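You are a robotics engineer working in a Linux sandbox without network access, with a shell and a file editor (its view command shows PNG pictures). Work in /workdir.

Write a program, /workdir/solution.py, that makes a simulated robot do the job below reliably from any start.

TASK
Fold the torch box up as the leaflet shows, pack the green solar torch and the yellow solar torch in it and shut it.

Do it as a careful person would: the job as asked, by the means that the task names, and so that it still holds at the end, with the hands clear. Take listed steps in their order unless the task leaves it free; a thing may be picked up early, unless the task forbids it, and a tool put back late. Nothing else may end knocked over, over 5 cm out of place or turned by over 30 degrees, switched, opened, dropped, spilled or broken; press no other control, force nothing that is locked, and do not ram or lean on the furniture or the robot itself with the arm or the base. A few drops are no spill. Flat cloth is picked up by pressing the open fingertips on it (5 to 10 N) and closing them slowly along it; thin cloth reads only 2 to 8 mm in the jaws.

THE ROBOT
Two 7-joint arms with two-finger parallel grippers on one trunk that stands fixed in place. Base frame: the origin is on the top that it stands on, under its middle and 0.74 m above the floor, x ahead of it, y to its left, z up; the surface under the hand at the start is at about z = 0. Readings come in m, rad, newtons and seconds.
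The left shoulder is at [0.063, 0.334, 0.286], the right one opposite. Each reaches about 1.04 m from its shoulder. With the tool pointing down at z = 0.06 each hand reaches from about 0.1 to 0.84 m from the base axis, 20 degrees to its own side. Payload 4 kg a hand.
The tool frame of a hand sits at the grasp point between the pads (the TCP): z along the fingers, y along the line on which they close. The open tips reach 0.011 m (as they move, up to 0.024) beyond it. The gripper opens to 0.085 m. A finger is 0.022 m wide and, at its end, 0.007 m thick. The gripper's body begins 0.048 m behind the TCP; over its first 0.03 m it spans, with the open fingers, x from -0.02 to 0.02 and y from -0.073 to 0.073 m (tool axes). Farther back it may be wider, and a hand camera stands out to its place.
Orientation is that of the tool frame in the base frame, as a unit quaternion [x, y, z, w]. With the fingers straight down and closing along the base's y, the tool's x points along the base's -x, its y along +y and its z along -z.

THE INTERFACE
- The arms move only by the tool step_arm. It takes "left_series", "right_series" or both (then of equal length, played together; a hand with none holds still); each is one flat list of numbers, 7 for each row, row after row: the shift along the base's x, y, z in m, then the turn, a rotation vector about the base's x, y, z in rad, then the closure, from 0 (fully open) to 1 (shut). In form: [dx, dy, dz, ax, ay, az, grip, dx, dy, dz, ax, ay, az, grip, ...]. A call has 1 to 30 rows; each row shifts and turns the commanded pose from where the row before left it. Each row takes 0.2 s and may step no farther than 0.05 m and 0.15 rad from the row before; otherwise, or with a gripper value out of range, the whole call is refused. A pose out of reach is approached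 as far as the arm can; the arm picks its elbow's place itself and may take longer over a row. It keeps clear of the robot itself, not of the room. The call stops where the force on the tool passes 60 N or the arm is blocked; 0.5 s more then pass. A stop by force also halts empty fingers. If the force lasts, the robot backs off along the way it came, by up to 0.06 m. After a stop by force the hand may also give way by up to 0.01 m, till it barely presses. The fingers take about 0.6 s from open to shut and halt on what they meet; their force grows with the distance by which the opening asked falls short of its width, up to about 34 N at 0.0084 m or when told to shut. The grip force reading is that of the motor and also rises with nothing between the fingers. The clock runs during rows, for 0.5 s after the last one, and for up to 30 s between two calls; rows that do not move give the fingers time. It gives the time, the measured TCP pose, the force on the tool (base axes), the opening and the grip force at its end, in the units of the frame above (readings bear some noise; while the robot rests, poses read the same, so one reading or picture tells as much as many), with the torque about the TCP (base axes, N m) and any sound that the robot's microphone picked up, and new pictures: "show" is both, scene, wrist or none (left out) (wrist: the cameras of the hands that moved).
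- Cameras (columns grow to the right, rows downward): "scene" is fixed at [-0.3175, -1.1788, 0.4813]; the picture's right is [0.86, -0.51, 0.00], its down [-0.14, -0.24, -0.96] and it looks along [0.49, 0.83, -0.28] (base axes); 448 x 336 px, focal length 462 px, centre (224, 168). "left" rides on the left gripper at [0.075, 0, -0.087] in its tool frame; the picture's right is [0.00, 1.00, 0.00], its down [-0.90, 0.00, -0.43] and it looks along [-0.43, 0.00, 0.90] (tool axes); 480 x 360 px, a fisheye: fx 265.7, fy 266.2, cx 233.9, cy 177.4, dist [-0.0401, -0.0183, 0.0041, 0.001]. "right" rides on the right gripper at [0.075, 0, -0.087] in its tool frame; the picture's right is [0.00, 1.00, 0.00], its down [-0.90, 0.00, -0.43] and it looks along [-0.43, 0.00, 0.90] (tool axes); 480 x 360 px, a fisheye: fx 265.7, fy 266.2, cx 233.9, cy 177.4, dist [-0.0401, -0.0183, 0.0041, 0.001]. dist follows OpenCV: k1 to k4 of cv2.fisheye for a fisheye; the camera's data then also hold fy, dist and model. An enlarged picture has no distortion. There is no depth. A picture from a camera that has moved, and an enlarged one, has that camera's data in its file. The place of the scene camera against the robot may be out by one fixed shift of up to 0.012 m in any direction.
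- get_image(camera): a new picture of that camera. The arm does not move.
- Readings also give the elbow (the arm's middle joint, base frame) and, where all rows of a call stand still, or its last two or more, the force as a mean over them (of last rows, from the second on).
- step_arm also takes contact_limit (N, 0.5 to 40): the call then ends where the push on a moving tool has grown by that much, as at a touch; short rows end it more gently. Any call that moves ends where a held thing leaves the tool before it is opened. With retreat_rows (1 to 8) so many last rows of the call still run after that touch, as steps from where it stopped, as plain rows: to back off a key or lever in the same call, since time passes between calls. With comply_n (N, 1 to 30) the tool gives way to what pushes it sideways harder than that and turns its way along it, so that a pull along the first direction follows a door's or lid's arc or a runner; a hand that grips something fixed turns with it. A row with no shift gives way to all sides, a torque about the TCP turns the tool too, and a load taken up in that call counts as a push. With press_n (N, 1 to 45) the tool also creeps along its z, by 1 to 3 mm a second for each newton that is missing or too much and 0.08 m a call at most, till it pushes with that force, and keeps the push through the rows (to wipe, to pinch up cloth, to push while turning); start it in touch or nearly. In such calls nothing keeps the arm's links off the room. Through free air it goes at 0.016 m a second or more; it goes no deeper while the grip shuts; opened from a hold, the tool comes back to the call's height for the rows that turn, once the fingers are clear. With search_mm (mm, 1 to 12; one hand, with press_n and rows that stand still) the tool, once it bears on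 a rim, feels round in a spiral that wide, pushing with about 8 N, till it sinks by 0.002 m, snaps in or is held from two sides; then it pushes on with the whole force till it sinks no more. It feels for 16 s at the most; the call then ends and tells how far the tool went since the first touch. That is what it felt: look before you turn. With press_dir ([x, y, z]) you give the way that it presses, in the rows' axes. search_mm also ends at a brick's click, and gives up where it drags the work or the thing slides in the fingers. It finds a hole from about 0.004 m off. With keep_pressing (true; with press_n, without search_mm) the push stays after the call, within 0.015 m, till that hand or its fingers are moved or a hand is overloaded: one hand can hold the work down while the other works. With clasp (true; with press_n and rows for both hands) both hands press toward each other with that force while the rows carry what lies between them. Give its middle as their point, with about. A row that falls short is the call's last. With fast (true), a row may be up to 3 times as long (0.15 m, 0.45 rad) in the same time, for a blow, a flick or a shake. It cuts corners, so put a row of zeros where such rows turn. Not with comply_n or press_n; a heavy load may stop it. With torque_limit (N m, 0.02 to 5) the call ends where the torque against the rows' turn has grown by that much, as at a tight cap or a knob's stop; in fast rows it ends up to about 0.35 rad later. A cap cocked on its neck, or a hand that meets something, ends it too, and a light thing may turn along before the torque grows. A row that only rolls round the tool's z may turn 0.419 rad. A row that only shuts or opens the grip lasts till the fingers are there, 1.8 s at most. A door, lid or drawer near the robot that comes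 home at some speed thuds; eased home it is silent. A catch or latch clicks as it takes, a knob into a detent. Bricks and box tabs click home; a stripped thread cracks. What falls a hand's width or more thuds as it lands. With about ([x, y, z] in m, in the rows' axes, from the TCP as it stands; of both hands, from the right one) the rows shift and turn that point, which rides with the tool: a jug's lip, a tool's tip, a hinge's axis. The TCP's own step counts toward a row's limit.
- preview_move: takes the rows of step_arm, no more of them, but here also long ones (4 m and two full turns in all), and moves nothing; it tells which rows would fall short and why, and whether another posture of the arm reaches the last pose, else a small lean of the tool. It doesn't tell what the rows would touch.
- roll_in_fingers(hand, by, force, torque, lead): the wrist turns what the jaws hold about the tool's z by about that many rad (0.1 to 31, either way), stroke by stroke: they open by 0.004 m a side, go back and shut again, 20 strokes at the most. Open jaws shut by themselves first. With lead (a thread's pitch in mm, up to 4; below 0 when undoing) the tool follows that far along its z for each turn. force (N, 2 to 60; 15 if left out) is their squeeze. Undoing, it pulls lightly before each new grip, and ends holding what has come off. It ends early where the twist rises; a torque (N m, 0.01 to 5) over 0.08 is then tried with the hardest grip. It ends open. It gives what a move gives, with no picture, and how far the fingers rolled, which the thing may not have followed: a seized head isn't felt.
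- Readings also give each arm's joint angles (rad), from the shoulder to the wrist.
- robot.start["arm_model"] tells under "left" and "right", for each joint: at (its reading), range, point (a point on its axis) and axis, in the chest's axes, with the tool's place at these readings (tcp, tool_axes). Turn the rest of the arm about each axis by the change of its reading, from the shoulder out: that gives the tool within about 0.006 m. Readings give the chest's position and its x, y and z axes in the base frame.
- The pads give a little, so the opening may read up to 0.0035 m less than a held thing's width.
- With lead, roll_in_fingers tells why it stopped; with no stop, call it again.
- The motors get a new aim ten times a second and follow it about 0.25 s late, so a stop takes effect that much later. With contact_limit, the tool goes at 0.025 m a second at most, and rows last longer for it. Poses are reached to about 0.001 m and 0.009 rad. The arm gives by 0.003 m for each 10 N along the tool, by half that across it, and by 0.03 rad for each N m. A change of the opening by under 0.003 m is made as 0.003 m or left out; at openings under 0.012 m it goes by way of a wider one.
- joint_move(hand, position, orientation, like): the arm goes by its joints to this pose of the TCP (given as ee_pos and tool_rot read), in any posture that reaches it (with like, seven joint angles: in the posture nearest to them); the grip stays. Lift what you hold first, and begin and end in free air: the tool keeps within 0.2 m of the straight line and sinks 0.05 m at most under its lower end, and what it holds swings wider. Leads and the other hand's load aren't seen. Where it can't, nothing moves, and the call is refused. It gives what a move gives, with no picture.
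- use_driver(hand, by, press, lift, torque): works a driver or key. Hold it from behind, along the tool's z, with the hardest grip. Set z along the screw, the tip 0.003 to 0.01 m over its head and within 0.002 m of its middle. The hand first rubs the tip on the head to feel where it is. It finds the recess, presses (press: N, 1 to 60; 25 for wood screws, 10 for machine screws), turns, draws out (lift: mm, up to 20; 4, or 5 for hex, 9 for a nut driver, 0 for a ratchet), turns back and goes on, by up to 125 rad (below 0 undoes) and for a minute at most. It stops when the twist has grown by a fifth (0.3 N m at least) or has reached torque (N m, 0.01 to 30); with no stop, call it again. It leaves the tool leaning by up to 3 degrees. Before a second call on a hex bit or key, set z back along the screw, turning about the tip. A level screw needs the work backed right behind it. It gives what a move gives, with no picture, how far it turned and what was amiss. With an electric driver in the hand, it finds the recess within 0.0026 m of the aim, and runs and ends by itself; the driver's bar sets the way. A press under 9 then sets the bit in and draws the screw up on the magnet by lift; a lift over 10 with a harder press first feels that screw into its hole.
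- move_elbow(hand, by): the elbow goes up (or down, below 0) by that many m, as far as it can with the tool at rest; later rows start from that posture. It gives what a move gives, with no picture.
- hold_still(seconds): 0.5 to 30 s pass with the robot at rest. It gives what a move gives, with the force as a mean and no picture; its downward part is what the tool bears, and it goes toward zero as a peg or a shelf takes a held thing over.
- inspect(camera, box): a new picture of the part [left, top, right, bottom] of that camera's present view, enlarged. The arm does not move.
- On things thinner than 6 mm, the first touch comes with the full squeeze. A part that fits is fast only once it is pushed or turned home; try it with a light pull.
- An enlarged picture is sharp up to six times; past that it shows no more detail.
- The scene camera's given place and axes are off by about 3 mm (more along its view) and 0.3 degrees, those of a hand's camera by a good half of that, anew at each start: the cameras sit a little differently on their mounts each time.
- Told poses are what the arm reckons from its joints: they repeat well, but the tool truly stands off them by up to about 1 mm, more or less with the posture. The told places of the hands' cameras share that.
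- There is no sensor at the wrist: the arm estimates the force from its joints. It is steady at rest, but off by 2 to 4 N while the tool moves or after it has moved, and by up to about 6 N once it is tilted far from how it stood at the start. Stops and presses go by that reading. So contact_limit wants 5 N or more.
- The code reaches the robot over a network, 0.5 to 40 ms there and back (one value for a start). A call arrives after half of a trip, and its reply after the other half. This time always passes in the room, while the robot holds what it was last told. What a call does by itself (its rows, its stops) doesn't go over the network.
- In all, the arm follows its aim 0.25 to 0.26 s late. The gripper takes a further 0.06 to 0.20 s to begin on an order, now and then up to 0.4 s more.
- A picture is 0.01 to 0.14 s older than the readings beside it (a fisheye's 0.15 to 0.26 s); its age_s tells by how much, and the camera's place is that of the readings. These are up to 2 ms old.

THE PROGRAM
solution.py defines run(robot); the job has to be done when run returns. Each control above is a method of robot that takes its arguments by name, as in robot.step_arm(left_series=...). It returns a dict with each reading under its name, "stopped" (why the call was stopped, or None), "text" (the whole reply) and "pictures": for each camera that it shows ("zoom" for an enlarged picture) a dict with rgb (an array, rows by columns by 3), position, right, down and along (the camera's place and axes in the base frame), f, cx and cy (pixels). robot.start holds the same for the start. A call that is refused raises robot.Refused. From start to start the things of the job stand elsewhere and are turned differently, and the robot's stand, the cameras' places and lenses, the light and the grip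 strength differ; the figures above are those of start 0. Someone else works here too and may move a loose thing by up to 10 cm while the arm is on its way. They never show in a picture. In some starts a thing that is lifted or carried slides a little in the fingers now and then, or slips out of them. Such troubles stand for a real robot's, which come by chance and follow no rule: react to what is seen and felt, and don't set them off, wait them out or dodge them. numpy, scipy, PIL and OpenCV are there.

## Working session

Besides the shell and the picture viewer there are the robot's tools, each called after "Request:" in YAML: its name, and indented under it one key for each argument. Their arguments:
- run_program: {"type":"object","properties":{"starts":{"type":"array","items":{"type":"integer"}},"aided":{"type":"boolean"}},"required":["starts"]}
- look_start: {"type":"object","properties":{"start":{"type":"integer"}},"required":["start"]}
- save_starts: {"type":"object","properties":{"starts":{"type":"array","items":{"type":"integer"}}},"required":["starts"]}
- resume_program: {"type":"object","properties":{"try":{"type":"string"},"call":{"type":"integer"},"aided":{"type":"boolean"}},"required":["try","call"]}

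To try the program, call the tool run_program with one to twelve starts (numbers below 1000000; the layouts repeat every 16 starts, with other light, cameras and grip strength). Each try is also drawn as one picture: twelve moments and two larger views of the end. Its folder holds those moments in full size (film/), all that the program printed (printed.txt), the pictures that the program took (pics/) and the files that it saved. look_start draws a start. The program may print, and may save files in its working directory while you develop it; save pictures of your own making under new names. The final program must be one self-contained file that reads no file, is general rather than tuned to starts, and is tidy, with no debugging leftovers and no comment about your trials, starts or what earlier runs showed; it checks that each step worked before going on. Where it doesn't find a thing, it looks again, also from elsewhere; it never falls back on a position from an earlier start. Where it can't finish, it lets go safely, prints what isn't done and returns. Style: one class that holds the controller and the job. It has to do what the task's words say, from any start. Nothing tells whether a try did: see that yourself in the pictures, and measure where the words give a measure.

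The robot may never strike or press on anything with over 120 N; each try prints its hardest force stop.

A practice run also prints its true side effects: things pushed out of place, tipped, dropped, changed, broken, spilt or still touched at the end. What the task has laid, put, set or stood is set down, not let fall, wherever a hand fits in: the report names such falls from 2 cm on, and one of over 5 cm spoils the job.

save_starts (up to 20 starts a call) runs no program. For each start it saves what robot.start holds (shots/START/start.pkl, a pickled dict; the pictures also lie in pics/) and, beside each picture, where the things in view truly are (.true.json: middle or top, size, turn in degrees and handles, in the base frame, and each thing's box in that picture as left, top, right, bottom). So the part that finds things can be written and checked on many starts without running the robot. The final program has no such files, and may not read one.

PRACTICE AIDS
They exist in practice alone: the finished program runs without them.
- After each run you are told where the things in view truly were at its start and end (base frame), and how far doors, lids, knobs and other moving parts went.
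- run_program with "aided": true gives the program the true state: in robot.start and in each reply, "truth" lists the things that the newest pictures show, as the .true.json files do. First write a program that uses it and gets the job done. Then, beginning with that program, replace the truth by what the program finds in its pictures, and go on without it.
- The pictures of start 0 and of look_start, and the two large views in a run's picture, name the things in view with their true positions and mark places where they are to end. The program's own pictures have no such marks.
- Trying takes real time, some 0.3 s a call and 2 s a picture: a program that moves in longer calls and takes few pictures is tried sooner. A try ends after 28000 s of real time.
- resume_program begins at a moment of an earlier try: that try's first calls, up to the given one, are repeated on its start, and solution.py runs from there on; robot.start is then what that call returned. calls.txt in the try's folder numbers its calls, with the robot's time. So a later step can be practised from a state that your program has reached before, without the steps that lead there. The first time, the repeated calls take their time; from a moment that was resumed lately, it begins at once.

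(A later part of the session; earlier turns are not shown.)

```bash
cd /workdir && cat src/a_head.py src/b_motion.py
```

```text
"""Fold the torch box, pack the two solar torches in it and shut it."""
import collections
import contextlib
import functools
import itertools
import re

import cv2
import numpy as np
from scipy.spatial import cKDTree
from scipy.spatial.transform import Rotation

HANDS = ("left", "right")
UP = np.array([0.0, 0.0, 1.0])

# The blank, in m. u runs across it and v along it toward the lid, both from the middle of its floor.
CARD = 0.002
SIDE_U, WING_U, END_V, EAR_V, FLAP_V = 0.1037, 0.100, 0.082, 0.080, 0.305
WALL, FRONT, LID, FLAP, WING = 0.066, 0.135, 0.157, 0.058, 0.059
SIDES, ENDS = {1: "right", -1: "left"}, {-1: "front", 1: "back"}

# The torch's cross sections, in m: place along it toward the head, half width, half height, height of the middle.
TORCH = ((-0.0855, 0.020, 0.014, 0.014), (0.036, 0.022, 0.017, 0.025),
         (0.066, 0.029, 0.029, 0.029), (0.0855, 0.030, 0.030, 0.030))
TORCH_GRIP = np.array([-0.014, 0.0, 0.029])
TABLE_HALF = np.array([0.349, 0.599])

# The arm and the hand, in m.
UPPER_ARM, FOREARM, WRIST = 0.4208, 0.3143, 0.3095
TIP, PAD_HALF, PAD_THICK, OPENING = 0.0237, 0.011, 0.0075, 0.085
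# The hand as balls: x, y, y for each m of opening, z, z for full closure, radius. The first three are its camera.
HAND = np.array([[0.08, 0, 0, -0.1, 0, 0.028], [0.055, 0.025, 0, -0.172, 0, 0.025], [0.055, -0.025, 0, -0.172, 0, 0.025],
                 [0, 0, 0, -0.055, 0, 0.022], [0, 0, 0, -0.09, 0, 0.04], [0, 0, 0, -0.125, 0, 0.041]]
                + [[0, side * y, side * spread, z, closing, radius] for side in (1, -1) for y, spread, z, closing, radius in
                   ((0.002, 0.5, 0.0, 0.012, 0.012), (0.003, 0.5, -0.017, 0.012, 0.013), (0.015, 0.5, -0.036, 0.01, 0.018),
                    (0.031, 0.3, -0.058, 0.014, 0.02), (0.046, 0.075, -0.08, 0.018, 0.02))])
ARM_BALLS = 20

# Where the left hand looks from (the right one from opposite): x, y and the heading of its camera.
NEAR_STATIONS = ((0.3, 0.55, 0), (0.28, 0.52, 90), (0.3, 0.13, 0), (0.26, 0.08, -90), (0.24, 0.1, 180))
FAR_STATIONS = ((0.45, 0.3, 0), (0.14, 0.62, 90), (-0.12, 0.58, 90), (-0.22, 0.42, 180))
# Where the box is best worked on: x, and how far from the robot's middle the way that its lid points.
TRAY_STATION, LID_STATION = (0.27, 0.06), (0.245, -0.145)
HOVER, AMPLE = 0.07, 0.03
POSE_SPREAD = {"x": 0.02, "y": 0.02, "yaw": 5.0}

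Plan = collections.namedtuple("Plan", "room hand stroke pin filled")


class Trouble(Exception):
    """A step did not go as planned."""


# ---------------------------------------------------------------------- geometry

def unit(v):
    v = np.asarray(v, float)
    return v / (np.linalg.norm(v, axis=-1, keepdims=True) + 1e-12)


def turn(axis, degrees):
    return cv2.Rodrigues(unit(axis) * np.radians(degrees))[0]


def heading(degrees):
    return np.array([np.cos(np.radians(degrees)), np.sin(np.radians(degrees)), 0.0])


def bearing(v):
    return np.degrees(np.arctan2(v[..., 1], v[..., 0]))


def wrap(degrees):
    return (degrees + 180.0) % 360.0 - 180.0


def raised(outward, degrees):
    """A level direction, tilted up."""
    return np.cos(np.radians(degrees)) * outward + np.sin(np.radians(degrees)) * UP


def downward(camera, lean=0.0, toward=None):
    """Tool axes with the fingers down and the camera on the given side, the wrist leaning over."""
    x, y = unit(camera[:2])
    axes = np.array([[x, y, 0.0], [y, -x, 0.0], [0.0, 0.0, -1.0]])
    return turn([-toward[1], toward[0], 0], lean) @ axes if lean else axes


def tip_reach(opening):
    """How far the fingertips stand out beyond the TCP."""
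    return TIP + 0.93 * (np.sqrt(0.0568 ** 2 - (opening / 2 - 0.0052) ** 2) - 0.0566)


def shifted(keys, by):
    return [(position + by, axes, grip) for position, axes, grip in keys]


def other(hand):
    return HANDS[1 - HANDS.index(hand)]


def balls(start, end, radius, count):
    """A row of balls, each as x, y, z, radius. The ends may be stacks of points."""
    centres = np.linspace(start, end, count, axis=-2)
    return np.concatenate([centres, np.full(centres.shape[:-1] + (1,), radius)], axis=-1)


def gap(a, b):
    """The least distance from each set of balls in a to the balls b."""
    square = (a[..., :3] ** 2).sum(-1)[..., None] + (b[:, :3] ** 2).sum(1) - 2 * a[..., :3] @ b[:, :3].T
    return (np.sqrt(np.maximum(square, 0)) - a[..., 3:] - b[:, 3]).min(axis=(-1, -2))


def clearance(a, cloud):
    """The least distance from each set of balls in a to a cloud of points, told up to 0.06 m at least."""
    return (np.minimum(cloud.query(a[..., :3], distance_upper_bound=0.12)[0], 0.12) - a[..., 3]).min(axis=-1)


def specks(points):
    """Points as balls of no size."""
    return np.column_stack([points, np.zeros(len(points))])


# ---------------------------------------------------------------------- the things' shapes
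# A thing is a dict: x, y and yaw, and for the box the angle of each crease that is bent.

def rim(corners):
    """Points about 0.01 m apart round a polygon."""
    corners = np.array(corners, float)
    return np.vstack([np.linspace(a, b, int(np.linalg.norm(b - a) / 0.01) + 1, endpoint=False)
                      for a, b in zip(corners, np.roll(corners, -1, axis=0))])


@functools.cache
def panels():
    """For each panel of the blank: its parent, a point of their crease, the crease's axis and its rim."""
    def mirrored(*half):
        return [*half, *((-u, v) for u, v in reversed(half))]

    side = ((103.7, -80), (169.5, -80), (169.5, 80), (103.7, 80))
    ear = ((105, 80), (168.5, 80), (168.5, 120), (158.5, 139.5), (105, 139.5))
    wing = ((100, 153), (112, 155.5), (123, 163), (136, 178), (148, 196), (159, 217), (159, 277), (100, 300))
    table = {"floor": (None, (0, 1), mirrored((103.7, -82), (103.7, 82))),
             "front wall": ("floor", (0, -1), mirrored((103.5, -82), (103.5, -148))),
             "wall top": ("front wall", (0, -1), mirrored((102, -148), (102, -153))),
             "inner wall": ("wall top", (0, -1), mirrored((101, -153), (98, -217))),
             "back wall": ("floor", (0, 1), mirrored((103.5, 82), (103.5, 148))),
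             "lid": ("back wall", (0, 1), mirrored((100, 148), (100, 305))),
             "flap": ("lid", (0, 1), mirrored((95.5, 305), (84, 363)))}
    for s, name in SIDES.items():
        table[f"{name} side"] = ("floor", (s, 0), [(s * u, v) for u, v in side])
        table[f"{name} wing"] = ("lid", (s, 0), [(s * u, v) for u, v in wing])
        for e, end in ENDS.items():
            table[f"{name} {end} ear"] = (f"{name} side", (0, e), [(s * u, e * v) for u, v in ear])
    return {name: (parent, np.r_[outline[0], 0] / 1000, np.array([way[1], -way[0], 0.0]),
                   rim([(u / 1000, v / 1000, 0) for u, v in outline]))
            for name, (parent, way, outline) in table.items()}


def place(thing):
    return np.array([thing["x"], thing["y"], 0.0])


def card_frames(box):
    """For each panel, the turn and shift that take it from the flat blank to where it is."""
    frames = {None: (turn(UP, box["yaw"]), place(box) + CARD / 2 * UP)}
    for name, (parent, crease, axis, _) in panels().items():
        axes, origin = frames[parent]
        spin = turn(axis, box[name]) if box.get(name) else np.eye(3)
        frames[name] = axes @ spin, origin + axes @ (crease - spin @ crease)
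    return frames


def card_faces(box):
    frames = card_frames(box)
    return [panel[3] @ frames[name][0].T + frames[name][1] for name, panel in panels().items()]


def torch_faces(torch):
    around = np.radians(np.arange(0, 360, 30))
    rings = np.array([np.column_stack([np.full(12, x), wide * np.cos(around), z + high * np.sin(around)])
                      for x, wide, high, z in TORCH]) @ turn(UP, torch["yaw"]).T + place(torch)
    return [rings[0], rings[-1]] + [np.r_[rings[:, i - 1], rings[::-1, i]] for i in range(12)]


def leaflet_faces(leaflet):
    """A sheet that leans back from its lower edge."""
    corners = [(-0.21, 0, 0), (0.21, 0, 0), (0.21, 0.153, 0.265), (-0.21, 0.153, 0.265)]
    return [rim(corners) @ turn(UP, leaflet["yaw"]).T + place(leaflet)]


def table_faces(table):
    return [np.array([(1, 1, 0), (1, -1, 0), (-1, -1, 0), (-1, 1, 0)]) * [*TABLE_HALF, 0] @ turn(UP, table["yaw"]).T + place(table)]


def covering(faces, rounds=5):
    """Points all over the faces."""
    return np.vstack([face + (face.mean(0) - face) * i / rounds for face in faces for i in range(rounds)])


def torch_points(torch):
    return np.vstack([rim(face)[::2] for face in torch_faces(torch)[::2]])


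# ---------------------------------------------------------------------- pictures
# A view is a dict: a fisheye's place, axes and lens, and for each kind of thing a map of the picture
# that holds 1 where it shows, -1 where it does not, and 0 where something may hide it.

def bend(view, angle):
    return angle * np.polyval([*view["dist"][::-1], 1.0], np.minimum(angle, 1.2) ** 2)


def project(view, points):
    local = (points - view["position"]) @ view["axes"]
    angle = np.arctan2(np.hypot(local[..., 0], local[..., 1]), local[..., 2])
    return view["centre"] + view["focal"] * unit(local[..., :2]) * bend(view, angle)[..., None]


def rays(view, pixels):
    flat = (pixels - view["centre"]) / view["focal"]
    angles = np.linspace(0, 1.5, 150)
    angle = np.interp(np.linalg.norm(flat, axis=-1, keepdims=True), bend(view, angles), angles)
    return np.concatenate([unit(flat) * np.sin(angle), np.cos(angle)], axis=-1) @ view["axes"].T


def hidden(eye, directions, screen):
    """Which of the directions from the eye meet one of the balls."""
    offsets = screen[:, :3] - eye
    square = (offsets ** 2).sum(1) - screen[:, 3] ** 2
    return (directions @ offsets[square > 0].T > np.sqrt(square[square > 0])).any(axis=-1)


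def sample(image, pixels):
    return cv2.remap(image.astype(np.float32), pixels.astype(np.float32), None, cv2.INTER_LINEAR)


def silhouette(view, faces):
    pixels = np.round(16 * project(view, np.vstack(faces))).astype(np.int32)
    mask, first = np.zeros(view["card"].shape, np.uint8), 0
    for face in faces:
        cv2.fillPoly(mask, [pixels[first:first + len(face)]], 1, shift=4)
        first += len(face)
    return mask


def colour_maps(rgb, covered):
    hsv = cv2.cvtColor(cv2.GaussianBlur(rgb.astype(np.float32) / 255, (0, 0), 0.7), cv2.COLOR_RGB2HSV)
    hue, colour, light = hsv.transpose(2, 0, 1)
    dark = cv2.dilate((light < 0.17).astype(np.uint8), np.ones((3, 3))) > 0
    card = (hue > 15) & (hue < 50) & (colour > 0.2) & (colour < 0.62)
    table = (hue > 135) & (hue < 180) & (colour > 0.2) & (light > 0.24)
    yellow = (hue > 44) & (hue < 75) & (colour > np.where(hue > 53, 0.45, 0.62))
    green = (hue > 75) & (hue < 135) & (colour > 0.52)
    torch = (yellow | green) & ~dark
    near_torch = cv2.dilate(cv2.morphologyEx(torch.astype(np.uint8), cv2.MORPH_OPEN, np.ones((3, 3))), np.ones((9, 9))) > 0
    printed_card = cv2.morphologyEx(card.astype(np.uint8), cv2.MORPH_CLOSE, np.ones((7, 7))) > 0
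    paper = (colour < 0.17) & (light > 0.72)
    kinds = {"card": (card & ~near_torch & ~dark, ~printed_card & ~near_torch & ~dark),
             "table": (table, ~table & ~card & ~near_torch & ~paper),
             "torch": (torch, card & (hue < 46) & (light > 0.3) & ~dark | table),
             "green": (green & ~dark, yellow & ~dark), "paper": (paper, table)}
    return {kind: (yes.astype(np.int8) - no) * ~covered for kind, (yes, no) in kinds.items()}


def charted(views):
    """What most of the views show at each point of the table's plane, as a view from far overhead."""
    cells = np.mgrid[-0.7:0.9:0.004, -1:1:0.004, 0:1][..., 0].transpose(1, 2, 0)
    pixels = [project(view, cells) for view in views]
    chart = {"cells": cells, "position": np.array([0, 0, 100.0]), "axes": np.array([[0, 1, 0], [1, 0, 0], [0, 0, -1.0]]),
             "centre": np.array([1, 0.7]) / 0.004, "focal": 100 / 0.004, "dist": []}
    for kind in ("card", "table", "torch", "paper"):
        chart[kind] = np.clip(sum(sample(view[kind], p) for view, p in zip(views, pixels)).round(), -1, 1).astype(np.int8)
    chart["table"][chart["table"] < 0] = -5
    return chart


def overlap(views, kind, faces):
    """By how many pixels those that bear the faces out outnumber those that speak against them."""
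    return sum(int((silhouette(view, faces).view(np.int8) * view[kind]).sum(dtype=np.int32)) for view in views)


def agreement(views, kind, faces):
    """The share of the telling pixels that bear the faces out, and the number of those that do."""
    seen = np.concatenate([view[kind][silhouette(view, faces) > 0] for view in views])
    return (seen > 0).sum() / max((seen != 0).sum(), 1), (seen > 0).sum()


def strays(views, faces):
    """The number of pixels of card that hang together with the faces but lie well outside them."""
    count = 0
    for view in views:
        model = silhouette(view, faces)
        labels = cv2.connectedComponents(cv2.morphologyEx((view["card"] > 0).astype(np.uint8), cv2.MORPH_OPEN, np.ones((5, 5))))[1]
        count += (np.isin(labels, labels[(model > 0) & (labels > 0)]) & (cv2.dilate(model, np.ones((9, 9))) == 0)).sum()
    return count


def settle(views, kind, shape, starts, step, finest, creases=()):
    """Shift, turn and bend a thing, from each of the starts, till it covers its colour best."""
    best = None
    for thing in starts:
        score, size = overlap(views, kind, shape(thing)), step
        while size >= finest:
            before = score
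            for key, scale in itertools.product(("x", "y", "yaw", *creases), (1, -1)):
                trial = {**thing, key: thing[key] + scale * size * (1 if key in "xy" else 400)}
                trial_score = overlap(views, kind, shape(trial))
                if trial_score > score + 60 * (key in creases):
                    thing, score = trial, trial_score
            size /= 1 if score > before else 2
        if best is None or score > best[0]:
            best = score, thing
    return {**best[1], "yaw": wrap(best[1]["yaw"])}


def remounted(view, change):
    """The view with its camera shifted and turned a little, in the camera's own axes."""
    return {**view, "position": view["position"] + view["axes"] @ change[:3],
            "axes": view["axes"] @ cv2.Rodrigues(np.array(change[3:], float))[0]}


def edge_offsets(view, faces, reach):
    """Along the model's outline: which rim points lie on it, its normals, and how far out the card's edge shows."""
    points = project(view, np.vstack(faces))
    ahead = project(view, np.vstack([np.roll(face, -1, axis=0) for face in faces]))
    index = np.tile(np.arange(len(points)), 2)
    normals = unit(np.r_[ahead - points, points - ahead])[:, ::-1] * [1, -1]
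    steps = np.arange(-reach, reach + 1)
    lines = ((points + ahead) / 2)[index, None] + steps[:, None] * normals[:, None]
    model, seen = sample(silhouette(view, faces), lines), sample(view["card"], lines)
    good = ((model[:, steps < -1] > 0.5).all(1) & (model[:, steps > 1] < 0.5).all(1)
< truncated lines 332-354 >
... reach)
            pixels = project(view, points[index])
            slopes = np.zeros((len(scale), len(index), 2))
            slopes[:len(spreads)] = [project(view, p[index]) - pixels for p in nudged]
            slopes[mount] = [project(remounted(view, nudge), points[index]) - pixels for nudge in 0.01 * np.diag(scale[mount])]
            slopes[-1] = 0.01 * scale[-1] * normals
            offsets = offsets - change[-1]
            weights = 0.7 / np.sqrt(1 + (5 * offsets / reach) ** 2)
            rows.append(100 * (slopes * normals).sum(2).T * weights[:, None])
            errors.append(offsets * weights)
        change += scale * np.linalg.lstsq(np.vstack(rows), np.concatenate(errors), rcond=None)[0]
    return moved(change), {hand: change[mount] for hand, mount in mounts.items()}


class TorchPacker:
    def __init__(self, robot):
        self.robot, self.reading = robot, robot.start
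        self.aim = {hand: self.pose(hand) for hand in HANDS}
        self.grip = {hand: float(np.clip(1 - self.width(hand) / OPENING, 0, 1)) for hand in HANDS}
        self.shoulder = {hand: np.r_[robot.start["arm_model"][hand]["point"][0][:2], robot.start["chest position"][2]]
                         for hand in HANDS}
        self.column = {hand: balls(self.shoulder[hand] * [1, 1, 0], self.shoulder[hand], 0.05, 7) for hand in HANDS}
        self.post = np.vstack([[[0, 0, 0.0, 0.052], [0, 0, 0.035, 0.05]],
                               balls([0.052, 0, 0.11], [-0.08, 0, 0.11], 0.025, 6),
                               balls([0, 0, 0.1], [-0.12, 0, 0.85], 0.022, 22)])
        self.mount = {hand: np.zeros(6) for hand in HANDS}
        self.camera = {}
        self.holding = dict.fromkeys(HANDS)
        self.box, self.torches, self.packed = None, [], []
        self.table = None
        self.leaflet = cKDTree(np.zeros((0, 3)))
        self.outcomes = [{}]
        self.attempt = self.clicks = 0
        self.wary = True

    # ------------------------------------------------------------------ readings and rows

    def pose(self, hand):
        return (np.array(self.reading[hand + "_ee_pos"]),
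                Rotation.from_quat(self.reading[hand + "_tool_rot"]).as_matrix())

    def width(self, hand):
        return self.reading[hand + "_grip_width"]

    def force(self, hand):
        return np.array(self.reading[hand + "_ft_force"])

    def call(self, name, **arguments):
        try:
            reply = getattr(self.robot, name)(**arguments)
        except self.robot.Refused as refusal:
            raise Trouble(f"the robot refused {name}: {refusal}") from refusal
        if "left_ee_pos" in reply:
            self.reading = reply
        self.clicks += sum(line.count("click") for line in reply["text"].splitlines() if line.startswith("heard"))
        return reply

    def divided(self, hand, keys, step, swing):
        """A key for each row on the way through the keys: (position, axes) or (position, axes, grip), None for no change."""
        path = [(*self.aim[hand], self.grip[hand])]
        for key in keys:
            position, axes, grip = path[-1]
            shift = np.zeros(3) if key[0] is None else key[0] - position
            spin = np.zeros(3) if key[1] is None else Rotation.from_matrix(key[1] @ axes.T).as_rotvec()
            closing = key[2] - grip if len(key) > 2 else 0.0
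            count = int(np.ceil(max(np.linalg.norm(shift) / step, np.linalg.norm(spin) / swing, 0.5) - 1e-6))
            path += [(position + part * shift, cv2.Rodrigues(part * spin)[0] @ axes, grip + part * closing)
                     for part in np.arange(1, count + 1) / count]
        return path[1:]

    def move(self, hand, keys, step=0.04, swing=0.14, rest=0, **options):
        """Play the keys. Tells whether the call ended at a touch that was asked for."""
        path = self.divided(hand, [*keys, *[(None, None)] * rest], step, swing)
        while path:
            part, path = path[:30], path[30:]
            rows = [[*(b[0] - a[0]), *Rotation.from_matrix(b[1] @ a[1].T).as_rotvec(), np.clip(b[2], 0, 1)]
                    for a, b in zip([self.aim[hand], *part], part)]
            reply = self.call("step_arm", **{hand + "_series": np.ravel(rows).tolist()}, **options)
            stop = reply["stopped"] or ("short of its aim" if "out of reach" in reply["text"] else "")
            row = re.search(r"row (\d+)", stop)
            done = min(int(row[1]), len(part)) - 1 if row else len(part) - 1
            self.aim[hand], self.grip[hand] = self.pose(hand) if stop else part[done][:2], part[done][2]
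            if "as much as was asked" in stop:
                return True
            if "left the tool" in stop and not self.holding[hand]:
                path = self.divided(hand, part[done + 1:] + path or part[-1:], step, swing)
            elif stop:
                raise Trouble(f"the {hand} hand was {stop}")
        return False

    def shift(self, hand, by, **options):
        return self.move(hand, [(self.aim[hand][0] + by, None)], **options)

    def lower(self, hand, *keys):
        """Go down to a pose at which nothing should be in the way."""
        if self.move(hand, keys, contact_limit=12):
            raise Trouble(f"something is in the way of the {hand} hand")

    def set_grip(self, hand, grip):
        self.move(hand, [(None, None, grip)], rest=2)

    def take_hold(self, hand, what, *grips):
        self.holding[hand] = what
        self.move(hand, [(None, None, grip) for grip in grips], rest=3)

    def release(self, hand, grip):
        self.set_grip(hand, grip)
        self.holding[hand] = None

    def wait(self, seconds):
        self.call("hold_still", seconds=seconds)

    # ------------------------------------------------------------------ the arms' own shape

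    def posture(self, hand, positions, axes):
        """For each pose, with the elbow up: the elbow, the last joint's roll and the slack to the joints' ends."""
        offset = positions - WRIST * axes[..., 2] - self.shoulder[hand]
        span, line = np.linalg.norm(offset, axis=-1), unit(offset)
        reach = np.clip(span, 0.2, 0.73)[..., None]
        foot = (UPPER_ARM ** 2 - FOREARM ** 2 + reach ** 2) / (2 * reach)
        elbow = foot * line + np.sqrt(UPPER_ARM ** 2 - foot ** 2) * unit(UP - line[..., 2:] * line)
        wrist_bend = np.arccos(np.clip((unit(offset - elbow) * axes[..., 2]).sum(-1), -1, 1))
        camera = axes[..., 0] + axes[..., 2, :1] * (axes[..., 2] - UP) / (1 - axes[..., 2, 2:])
        roll = np.radians(wrap(bearing(camera) - bearing(line)))
        slack = np.min([span - 0.243, 0.72 - span, 0.1 * (2.0 - wrist_bend), 0.1 * (2.85 - abs(roll)),
                        0.1 * (2.8 - abs(np.radians(bearing(line)))), np.linalg.norm(offset[..., :2], axis=-1) - 0.14], axis=0)
        return self.shoulder[hand] + elbow, roll, slack

    def arm(self, hand, positions, axes, grips, elbows):
        """For each pose, the balls of the arm and then those of the hand."""
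        wrists, grips = positions - WRIST * axes[..., 2], np.asarray(grips)[..., None]
        local = np.stack(np.broadcast_arrays(HAND[:, 0], HAND[:, 1] + HAND[:, 2] * (1 - grips) * OPENING,
                                             HAND[:, 3] + HAND[:, 4] * grips), axis=-1)
        centres = positions[..., None, :] + local @ np.swapaxes(axes, -1, -2)
        return np.concatenate([balls(self.shoulder[hand] + 0 * elbows, elbows, 0.052, 9), balls(elbows, wrists, 0.05, 7),
                               balls(wrists, positions - 0.165 * axes[..., 2], 0.046, 4),
                               np.concatenate([centres, 0 * centres[..., :1] + HAND[:, 5:]], axis=-1)], axis=-2)

    def shape(self, hand, keys, chained=True):
        """For each key, the balls that the arm fills and its room to its own ends and to what stands fixed."""
        positions, axes, grips = (np.array(part) for part in zip(*keys))
        elbows, roll, slack = self.posture(hand, positions, axes)
        if chained:
            slack[1:][abs(np.diff(roll)) > np.pi] = -1.0
        filled = self.arm(hand, positions, axes, grips, elbows)
        return filled, np.min([slack, gap(filled[:, ARM_BALLS - 4:], self.column[hand]), clearance(filled, self.leaflet),
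                               gap(filled, np.vstack([self.post, self.column[other(hand)]]))], axis=0)

    def standing(self, hand):
        """The balls that the arm fills now."""
        return self.arm(hand, *self.pose(hand), self.grip[hand], np.array(self.reading[hand + "_elbow"]))

    def fixtures(self):
        return np.vstack([self.post, *self.column.values()])

    # ------------------------------------------------------------------ ways through the air

    def sweep(self, hand, points, first_axes, last_axes):
        """Poses along a polyline; the hand spins the way that its last joint has room for."""
        points = np.array(points)
        run = np.r_[0, np.cumsum(np.linalg.norm(np.diff(points, axis=0), axis=1) + 1e-6)]
        leans, rolls = [], []
        for point, axes in ((points[0], first_axes), (points[-1], last_axes)):
            leans.append(unit(np.cross(-UP, axes[:, 2])) * np.arccos(np.clip(-axes[2, 2], -1, 1)))
            rolls.append(wrap(bearing(cv2.Rodrigues(-leans[-1])[0] @ axes[:, 0]) - bearing(point - self.shoulder[hand])))
        count = int(np.ceil(max(run[-1] / 0.04, abs(rolls[1] - rolls[0]) / 15,
                                np.linalg.norm(leans[1] - leans[0]) / 0.12, 1)))
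        poses = []
        for part in np.arange(1, count + 1) / count:
            point = np.array([np.interp(part * run[-1], run, points[:, i]) for i in range(3)])
            camera = heading(bearing(point - self.shoulder[hand]) + rolls[0] + part * (rolls[1] - rolls[0]))
            poses.append((point, cv2.Rodrigues(leans[0] + part * (leans[1] - leans[0]))[0] @ downward(camera)))
        return poses

    def route(self, hand, start, goal, obstacle, load=None):
        """The shortest clear way up, across and down from one key to another, or None.

        load holds the points of what the hand carries, in the tool's axes; that stays over the table."""
        things = cKDTree(self.things())
        ends, slack = self.shape(hand, [start, goal], chained=False)
        wanted = min(0.02, slack.min() - 0.004, gap(ends, obstacle).min() - 0.004)
        ways = []
        for height in (0.12, 0.17, 0.23, 0.29, 0.35):
            first, last = (np.r_[end[0][:2], max(end[0][2], height)] for end in (start, goal))
            angles = np.linspace(*(bearing(p - self.shoulder[hand]) for p in (first, last)), 7)[1:-1]
            ways.append([first, last])
            ways += [[first, np.array([x, y, (first[2] + last[2]) / 2]), last]
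                     for x, y in itertools.product((0.12, 0.2, 0.28, 0.36, 0.44), np.arange(-0.6, 0.61, 0.1))]
            ways += [[first, *(self.shoulder[hand] * [1, 1, 0] + radius * heading(a) + UP * first[2] for a in angles), last]
                     for radius in (0.27, 0.31, 0.36)]
        ways.sort(key=lambda way: np.linalg.norm(np.diff([start[0], *way, goal[0]], axis=0), axis=1).sum())
        best, best_room = None, min(0.0, wanted - 0.004)
        for way in ways:
            air = [(way[0], start[1], start[2])] + [(*pose, goal[2]) for pose in self.sweep(hand, way, start[1], goal[1])]
            filled, slack = self.shape(hand, air + [goal])
            room = min(slack.min(), gap(filled, obstacle).min(), clearance(filled[:-1], things).min() + wanted - 0.02)
            if load is not None and room > best_room:
                carried = specks(np.vstack([position + load @ axes.T for position, axes, _ in air]))
                middles = carried[:, :3].reshape(len(air), -1, 3).mean(1)
                support = self.support(middles)
                room = min(room, gap(carried, np.vstack([obstacle, self.fixtures()])) + 0.01,
                           clearance(carried, things), clearance(carried, self.leaflet),
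                           max(0.03 + support.min() - min(0.05, support[0], support[-1]), 0.008))
            if room >= wanted:
                return air + [goal]
            if room > best_room:
                best, best_room = air + [goal], room
        return best

    def travel(self, hand, position, axes, grip=None, load=None):
        """Bring the hand through the air to a pose that is itself in the air, in legs after which the elbow catches up."""
        self.aim[hand] = self.pose(hand)
        goal = np.array(position, float), axes, self.grip[hand] if grip is None else grip
        keys = self.route(hand, (*self.aim[hand], self.grip[hand]), goal, self.standing(other(hand)), load)
        if keys is None:
            raise Trouble(f"there is no clear way for the {hand} hand")
        low = position[2] < 0.2
        swings = [bearing(key[0] - self.shoulder[hand]) for key in keys[:len(keys) - low]]
        legs = np.cumsum(abs(np.diff(swings, prepend=swings[0]))) // 40
        for leg in np.unique(legs):
            self.move(hand, [keys[i] for i in np.flatnonzero(legs == leg)], step=0.045 if load is None else 0.03, swing=0.148)
            self.raise_elbow(hand)
        if low:
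            self.lower(hand, goal)
        if np.linalg.norm(self.pose(hand)[0] - position) > 0.002:
            self.aim[hand] = self.pose(hand)
            self.move(hand, [goal], step=0.02)
        self.raise_elbow(hand)

    def raise_elbow(self, hand):
        if np.linalg.norm(self.posture(hand, *self.aim[hand])[0] - self.reading[hand + "_elbow"]) > 0.04:
            self.call("move_elbow", hand=hand, by=0.3)

    def home(self, hand):
        side = np.sign(self.shoulder[hand][1])
        return self.shoulder[hand] * [1, 1, 0] + 0.38 * heading(50 * side) + 0.22 * UP, downward(heading(50 * side)), 1.0

    def go_home(self, hand):
        if np.linalg.norm(self.pose(hand)[0] - self.home(hand)[0]) > 0.01:
            if self.route(hand, (*self.pose(hand), self.grip[hand]), self.home(hand), self.standing(other(hand))) is None:
                self.travel(other(hand), *self.home(other(hand)))
            self.travel(hand, *self.home(hand))
        if abs(self.reading[hand + "_joint angles"][2]) > 0.5:
            with contextlib.suppress(Trouble):
                self.straighten(hand, *self.home(hand)[:2])

    def straighten(self, hand, position, axes):
        like = [-np.radians(50), 0.2, 0, 1.8, 0, 1.3, 0]
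        self.call("joint_move", hand=hand, position=[float(x) for x in position],
                  orientation=Rotation.from_matrix(axes).as_quat().tolist(), like=like)
        self.aim[hand] = self.pose(hand)

    def unwind(self, hand):
        """From any posture, bring an arm to its own side with the elbow up and the camera outward."""
        x, y, _ = self.aim[hand][0]
        self.move(hand, [((x, y, 0.36), None), ((min(x, 0.38), y, 0.36), None, 1.0)])
        position, axes, _ = self.home(hand)
        self.straighten(hand, position + 0.1 * UP, axes)
```

```bash
cd /workdir && cat src/c_look.py src/d_plan.py
```

```text
    # ------------------------------------------------------------------ looking

    def screen(self, hand, own):
        """The balls that may hide things from a hand's camera, given those of its own arm."""
        return np.vstack([np.vstack([self.fixtures(), self.standing(other(hand)), own[:ARM_BALLS]]) + [0, 0, 0, 0.008],
                          own[ARM_BALLS + 3:]])

    def view(self, hand):
        self.move(hand, [(None, None)], rest=1)
        picture = self.call("get_image", camera=hand)["pictures"][hand]
        view = remounted({"hand": hand, "position": np.array(picture["position"]), "dist": list(picture["dist"]),
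                          "axes": np.column_stack([picture["right"], picture["down"], picture["along"]]),
                          "centre": np.array([picture["cx"], picture["cy"]]),
                          "focal": np.array([picture["f"], picture["fy"]])}, self.mount[hand])
        position, axes = self.pose(hand)
        self.camera[hand] = {**view, "position": (view["position"] - position) @ axes, "axes": axes.T @ view["axes"]}
        height, width = picture["rgb"].shape[:2]
        pixels = np.stack(np.meshgrid(np.arange(0.5, width, 2), np.arange(0.5, height, 2)), axis=-1)
        covered = hidden(view["position"], rays(view, pixels), self.screen(hand, self.standing(hand)))
        return {**view, **colour_maps(picture["rgb"], covered.repeat(2, 0).repeat(2, 1)[:height, :width])}

    def look(self, spot, targets, before=()):
        """A view from above the spot that shows as many of the targets as can be, from elsewhere than before."""
        options = []
        for hand, angle, dx, dy in itertools.product(HANDS, range(0, 360, 90), (0, 0.06, -0.06, 0.12), (0, 0.08, -0.08, 0.16, -0.16)):
            camera, way = self.camera[hand], heading(self.box["yaw"] + angle)
            axes, eye = downward(way, 10, -way), spot * [1, 1, 0] + 0.02 * way + [dx, dy, 0.39]
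            key = eye - axes @ camera["position"], axes, 1.0
            filled, slack = self.shape(hand, [key])
            if min(slack[0], gap(filled[0], self.shape(other(hand), [self.home(other(hand))])[0][0])) < 0.015:
                continue
            pixels = project({**camera, "position": eye, "axes": axes @ camera["axes"]}, targets)
            shown = (abs(pixels - camera["centre"]) < camera["centre"] - 8).all(1)
            shown &= ~hidden(eye, unit(targets - eye), np.vstack([self.fixtures(), filled[0, :ARM_BALLS], filled[0, ARM_BALLS + 3:]]))
            again = sum(view["hand"] == hand and view["axes"][:, 0] @ axes[:, 1] > 0.7 for view in before)
            options.append((shown.mean() - np.hypot(dx, dy) - again - 0.15 * np.linalg.norm(key[0] - self.pose(hand)[0]), hand, key))
        if not options:
            raise Trouble("no hand can look there")
        _, hand, key = max(options, key=lambda option: option[0])
        self.go_home(other(hand))
        self.travel(hand, *key)
        return self.view(hand)

    def overview(self, stations):
        """Views from high stations, each given for the left hand as x, y and the camera's heading."""
        views = []
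        for hand in HANDS:
            side = np.sign(self.shoulder[hand][1])
            self.go_home(other(hand))
            for x, y, camera in stations:
                key = np.array([x, side * y, 0.33]), downward(heading(side * camera)), 1.0
                if self.shape(hand, [key])[1][0] > 0.01:
                    self.travel(hand, *key)
                    views.append(self.view(hand))
        return views

    def survey(self):
        """Find the table, the blank, the leaflet and the torches, and correct the cameras' mounts on the blank."""
        views = []
        for stations in (NEAR_STATIONS, FAR_STATIONS):
            views += self.overview(stations)
            chart = charted(views)
            self.table = settle([chart], "table", table_faces, [{"x": 0, "y": 0, "yaw": yaw} for yaw in (0, 60, 120)], 0.08, 0.001)
            self.find_leaflet(chart, views)
            card = chart["cells"][(chart["card"] > 0) & (self.support(chart["cells"]) > 0)]
            x, y, _ = np.median(card, axis=0) if len(card) else np.zeros(3)
            box = settle([chart], "card", card_faces, [{"x": x, "y": y, "yaw": yaw} for yaw in range(0, 360, 30)], 0.04, 0.002)
            if agreement([chart], "card", card_faces(box))[0] > 0.92:
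                self.box, mount = fit_card(views, box, POSE_SPREAD, 0.0015)
                self.mount = {hand: self.mount[hand] + mount[hand] for hand in HANDS}
                views = [remounted(view, mount[view["hand"]]) for view in views]
                self.torches = self.search_torches(views)
                if len(self.torches) == 2:
                    return
        raise Trouble("the torches are not both in sight" if self.box else "the blank is not in sight")

    def support(self, points):
        """How far inside the table's edge the points lie."""
        return (TABLE_HALF - abs((points[..., :3] - place(self.table)) @ turn(UP, self.table["yaw"])[:, :2])).min(axis=-1)

    def find_leaflet(self, chart, views):
        paper = cv2.morphologyEx((chart["paper"] > 0).astype(np.uint8), cv2.MORPH_OPEN, np.ones((3, 3))) > 0
        points = chart["cells"][paper & (self.support(chart["cells"]) > 0.01)]
        if len(points) > 300:
            x, y, _ = np.median(points, axis=0)
            starts = [{"x": x, "y": y, "yaw": self.table["yaw"] + yaw} for yaw in range(0, 360, 90)]
            self.leaflet = cKDTree(covering(leaflet_faces(settle(views, "paper", leaflet_faces, starts, 0.04, 0.002)), 12))

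    def search_torches(self, views):
        """The torches that the views show on the table, at most two, the greener one first."""
        chart = charted(views)
        coloured = (chart["torch"] > 0) & (self.support(chart["cells"]) > 0.005)
        count, labels = cv2.connectedComponents(cv2.morphologyEx(coloured.astype(np.uint8), cv2.MORPH_CLOSE, np.ones((7, 7))))
        blobs = sorted((chart["cells"][labels == label] for label in range(1, count)), key=len, reverse=True)
        found = []
        for blob in [blob for blob in blobs if len(blob) > 40][:5] * 2:
            near = [view for view in views if (sample(view["torch"], project(view, blob[None, ::5] + 0.02 * UP)) > 0).any()]
            if len(found) < 2 and near:
                spots = blob[len(blob) // 8::len(blob) // 4]
                starts = [{"x": x, "y": y, "yaw": yaw} for x, y, _ in spots for yaw in range(0, 360, 60)]
                torch = settle(near, "torch", torch_faces, starts, 0.03, 0.003)
                share, pixels = agreement(near, "torch", torch_faces(torch))
                if share > 0.85 and pixels > 500 and self.support(place(torch)) > 0.01:
                    found.append((-overlap(near, "green", torch_faces(torch)) / pixels, torch))
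                    views = [{**view, "torch": np.where(silhouette(view, torch_faces(torch)), np.int8(-1), view["torch"])}
                             for view in views]
        return [torch for _, torch in sorted(found, key=lambda pair: pair[0])]

    def see_box(self, v=0.04):
        """Look at the box anew, from above v: where it is, which of the outcomes came about, and how its panels stand."""
        def likeliest(pose):
            return max(({**guess, **pose} for guess in guesses),
                       key=lambda b: overlap(views, "card", card_faces(b)) + 100 * ({**guesses[0], **pose} == b))

        views, guesses = [], [{**self.box, **outcome} for outcome in self.outcomes]
        creases = [name for name in ("back wall", "lid") if name in self.outcomes[0]]
        for again in range(3):
            views.append(self.look(self.at(0, v), np.vstack(card_faces(guesses[0]))[::4], views))
            starts = [{**guess, "x": guess["x"] + dx, "y": guess["y"] + dy} for guess in (guesses[0], likeliest({}))
                      for dx, dy in itertools.product((0, -0.07, 0.07)[:1 + 2 * again], repeat=2)]
            box = settle(views, "card", card_faces, starts, 0.02, 0.002)
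            box = settle(views, "card", card_faces, [likeliest({key: box[key] for key in POSE_SPREAD})], 0.016, 0.002, creases)
            box = fit_card(views, box, {**POSE_SPREAD, **self.loose(box)})[0]
            share, pixels = agreement(views, "card", card_faces(box))
            if share > 0.92 and pixels > 8000 and strays(views, card_faces(box)) < 0.12 * pixels:
                self.box, self.outcomes = box, [{}]
                return views
        raise Trouble("the box does not look as it should")

    @staticmethod
    def loose(box):
        """The creases whose angle may differ from what was last known, and by how many degrees."""
        locked = box.get("inner wall") == 90
        spreads = {}
        for name in panels():
            if box.get(name) and not (name.endswith("ear") and box[name] > 45) and name not in ("wall top", "inner wall"):
                spreads[name] = 0.7 if locked and (name.endswith("side") or name == "front wall") else 4.0
        return spreads

    def check_box(self, hand):
        """With a hand about to go down: make sure that nobody has moved the box."""
        if self.wary:
            views = [self.view(hand)]
            box = settle(views, "card", card_faces, [self.box], 0.032, 0.004)
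            gain = overlap(views, "card", card_faces(box)) - overlap(views, "card", card_faces(self.box))
            if gain > 3000 and np.linalg.norm(place(box) - place(self.box)) > 0.01:
                self.wary = False
                raise Trouble("the box is not where it was")

    def sort_torches(self, torches):
        """Tell the torches that are yet to be packed from those that are: one alone has to leave room for the other."""
        self.torches, self.packed = [], []
        local = [(torch_points(torch) - place(self.box)) @ turn(UP, self.box["yaw"]) for torch in torches]
        within = [self.angle("inner wall") == 90 and (abs(points[:, :2]) < [SIDE_U + 0.004, END_V + 0.004]).all() for points in local]
        for torch, points, inside in zip(torches, local, within):
            if inside and (all(within) or points[:, 1].max() < 0.02 or points[:, 1].min() > 0.004):
                self.packed.append((points[:, 1].mean(), wrap(torch["yaw"] - self.box["yaw"])))
            else:
                self.torches.append(torch)

    def see_torches(self):
        """Find both torches anew, from above where they were or else from all round."""
        views = [self.look(place(torch), torch_points(torch)) for torch in self.torches]
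        views.append(self.look(place(self.box), card_faces(self.box)[0], views))
        for stations in ((), NEAR_STATIONS, FAR_STATIONS):
            views += self.overview(stations) if stations else []
            torches = self.search_torches(views)
            if len(torches) == 2:
                return self.sort_torches(torches)
        raise Trouble("the torches are not both in sight")

    # ------------------------------------------------------------------ planning a step

    @property
    def across(self):
        return heading(self.box["yaw"])

    @property
    def along(self):
        return heading(self.box["yaw"] + 90)

    @property
    def far(self):
        """The sign of u on the side that is away from the robot."""
        return 1 if self.across[0] > 0 else -1

    def at(self, u, v, z=0.0):
        return place(self.box) + u * self.across + v * self.along + z * UP

    def angle(self, panel):
        return self.box.get(panel, 0.0)

    def side_point(self, side, v, z):
        """The point at a height z over the middle of the upper part of a standing side."""
        return self.at(side * (SIDE_U + 0.054 * np.cos(np.radians(self.angle(f"{SIDES[side]} side")))), v, z)

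    def things(self):
        """Points on the box and on the torches that are not in a hand."""
        lying = [torch_points(torch) for torch in self.torches if not torch.get("held")]
        return np.vstack([np.zeros((0, 3)), *lying, *([covering(card_faces(self.box))] if self.box else [])])

    @contextlib.contextmanager
    def supposing(self, changes):
        box, self.box = self.box, {**self.box, **changes}
        try:
            yield
        finally:
            self.box = box

    def box_room(self, card):
        """What the box has to spare, filling these points: to the robot, the leaflet and the table's edge."""
        weight = np.array([np.vstack(card_faces(self.box)).mean(0), place(self.box)])
        standing = specks(card[card[:, 2] > 0.005])
        return min(gap(standing, self.fixtures()) - 0.002, clearance(standing, self.leaflet) - 0.008,
                   self.support(weight).min() - 0.035)

    def pins(self, spots):
        """The ways (cost, key) to hold the card down at one of the spots (cost, u, v)."""
        leans = [(0, UP)] + [(25, heading(self.box["yaw"] + way)) for way in range(0, 360, 45)]
        tools = [(0.0001 * lean[0], downward(heading(self.box["yaw"] + camera), *lean))
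                 for camera in range(0, 360, 90) for lean in leans]
        spots = [(cost, self.at(u, v, CARD)) for cost, u, v in spots if self.support(self.at(u, v)) > 0.02]
        return [(cost + extra, (point + abs(axes[2, :2]) @ [PAD_HALF, PAD_THICK] * UP - TIP * axes[:, 2], axes, 1.0))
                for cost, point in spots for extra, axes in tools]

    def backstops(self):
        """The ways (cost, key) to stand the shut fingertips behind the upright back wall."""
        tools = [downward(heading(self.box["yaw"] + camera), lean, self.along) for camera in range(0, 360, 90) for lean in (20, 30)]
        return [(0.1 * abs(u), (self.at(u, END_V + 0.0025 + abs(self.along @ axes[:, :2]) @ [PAD_HALF, PAD_THICK], 0.03)
                                - TIP * axes[:, 2], axes, 1.0)) for u in (0, -0.03, 0.03) for axes in tools]

    def stands(self, hand, helps, card):
        """Those of the helps (cost, key) that a hand has room for, the best first."""
        if not helps:
            return []
        costs, keys = zip(*helps)
        filled, slack = self.shape(hand, keys, chained=False)
        slack = np.minimum(slack, self.shape(hand, [(p + HOVER * UP, axes, 1.0) for p, axes, _ in keys], chained=False)[1])
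        slack[slack > 0] = np.minimum(slack[slack > 0], clearance(filled[slack > 0], card) + 0.01)
        order = np.argsort(costs - np.minimum(slack, AMPLE))
        return [(slack[i], costs[i], keys[i], filled[i]) for i in order if slack[i] > 0]

    def share(self, strokes, helps=None, card=None, joins=0.0, chained=True):
        """The plan with the most room: a hand, one of the strokes (cost, keys, details), and one of the helps for the other.

        The helper stays at home till the share joins of the stroke is done. card holds the points that the card will fill."""
        best, best_score = None, -1.0
        chance = np.random.default_rng(self.attempt)
        for hand in HANDS:
            resting = self.shape(other(hand), [self.home(other(hand))])[0][0]
            partners = None if helps else [(AMPLE, 0.0, None, resting)]
            for cost, keys, details in strokes:
                cost += chance.uniform(0, 0.003 * self.attempt)
                if AMPLE - cost <= best_score:
                    continue
                spread = [keys[i] for i in np.unique(np.linspace(0, len(keys) - 1, 14).round().astype(int))]
                filled, slack = self.shape(hand, [(keys[0][0] + HOVER * UP, *keys[0][1:])] + spread, chained)
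                early, late = (part.reshape(-1, 4) for part in np.split(filled, [int(joins * len(filled))]))
                slack = min(slack.min(), AMPLE, gap(resting, early) if joins else AMPLE)
                if slack <= 0 or slack - cost <= best_score:
                    continue
                if partners is None:
                    partners = self.stands(other(hand), helps(), cKDTree(card[(card[:, 2] > 0.012) & (joins == 0)]))
                for pin_slack, pin_cost, pin, pin_filled in partners:
                    if min(pin_slack, AMPLE) - pin_cost - cost <= best_score:
                        break
                    room = min(slack, pin_slack, gap(pin_filled, late))
                    if room > 0 and room - pin_cost - cost > best_score:
                        best = Plan(room, hand, details, pin, np.vstack([early, late, pin_filled]))
                        best_score = room - pin_cost - cost
        return best

    def station(self, favourite):
        """The pose square to the robot at a given x, and shifted by a given amount the way that the lid points."""
        way = np.sign(self.along[1])
        return {"x": favourite[0], "y": way * favourite[1], "yaw": 90 - 90 * way}

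    def places(self, favourite):
        """Poses for the box, those near the favourite one first."""
        middle = self.station(favourite)
        changes = itertools.product(np.arange(-0.12, 0.07, 0.015), np.arange(-0.18, 0.19, 0.03), (0, -12, 12, -24, 24))
        for dx, dy, spin in sorted(changes, key=lambda c: np.hypot(c[0], 0.6 * c[1]) + 0.002 * abs(c[2])):
            yield {"x": middle["x"] + dx, "y": middle["y"] + dy, "yaw": middle["yaw"] + spin}

    def plan_drag(self, pose):
        """A way to slide the box to the pose by one of its standing sides, or None."""
        start = np.array([self.box["x"], self.box["y"], self.box["yaw"]])
        end = np.array([pose["x"], pose["y"], start[2] + wrap(pose["yaw"] - start[2])])
        for share in (0.5, (1, 0, 1), (0, 1, 0), (1, 0, 0)):
            corner = start + (end - start) * share
            path = [dict(zip(("x", "y", "yaw"), p)) for p in np.r_[np.linspace(start, corner, 6), np.linspace(corner, end, 6)[1:]]]
            cards, rooms, grasps = [], [], collections.defaultdict(list)
            for step in path:
                with self.supposing(step):
                    cards.append(covering(card_faces(self.box), 3))
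                    rooms.append([self.box_room(cards[-1]), clearance(specks(cards[-1]), self.leaflet) - 0.008])
                    for side, v, facing in itertools.product(self.handles(), (0, -0.045, 0.045), (1, -1)):
                        grasps[side, v, facing].append((self.side_point(side, v, WALL - 0.024 + TIP), downward(facing * self.along), 0.55))
            if (np.min(rooms, axis=0) > np.minimum(rooms[0], 0) - 0.002).all():
                plan = self.share([(0.05 * abs(v), keys, (keys, pose)) for (_, v, _), keys in grasps.items()])
                if plan and plan.room > 0.004:
                    return plan._replace(filled=np.vstack([plan.filled, specks(np.vstack(cards))]))
        return None

    def handles(self):
        return [side for side, name in SIDES.items() if self.angle(f"{name} side") > 75]

    def prepare(self, strokes, helps, states, favourite, joins=0.0):
        """Plan a step in which the card goes through the states; first move the box and the torches if need be."""
        def plan_at(pose):
            with self.supposing(pose):
                card = local @ turn(UP, self.box["yaw"]).T + place(self.box)
                plan = self.share(strokes(), helps, card, joins) if self.box_room(card) > 0 else None
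                return plan and plan._replace(filled=np.vstack([plan.filled, specks(card)]))

        wanted = 0.012
        for _ in range(6):
            local = np.vstack([covering(card_faces({**self.box, **state, "x": 0, "y": 0, "yaw": 0})) for state in [{}, *states]])
            local = local[np.unique((local / 0.006).round(), axis=0, return_index=True)[1]]
            plan, haul = plan_at({}), None
            if self.handles() and not (plan and plan.room > wanted):
                for option, pose in itertools.islice(((o, p) for p in self.places(favourite) if (o := plan_at(p))), 25):
                    if option.room > (plan.room if plan else 0) + 0.003 and (way := self.plan_drag(pose)):
                        plan, haul = option, way
                        if plan.room > 0.016:
                            break
            if plan is None:
                raise Trouble("there is no place where the hands can do this")
            filled = np.vstack([plan.filled, haul.filled]) if haul else plan.filled
            filled = filled[filled[:, 2] - filled[:, 3] < 0.08]
            blocking = [torch for torch in self.torches if clearance(filled, cKDTree(torch_points(torch))) < 0.012]
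            if blocking:
                self.park(blocking[0], filled)
            elif haul:
                self.drag(haul)
                wanted = 0.003
            else:
                return plan
        raise Trouble("the box does not stay where it is put")
```

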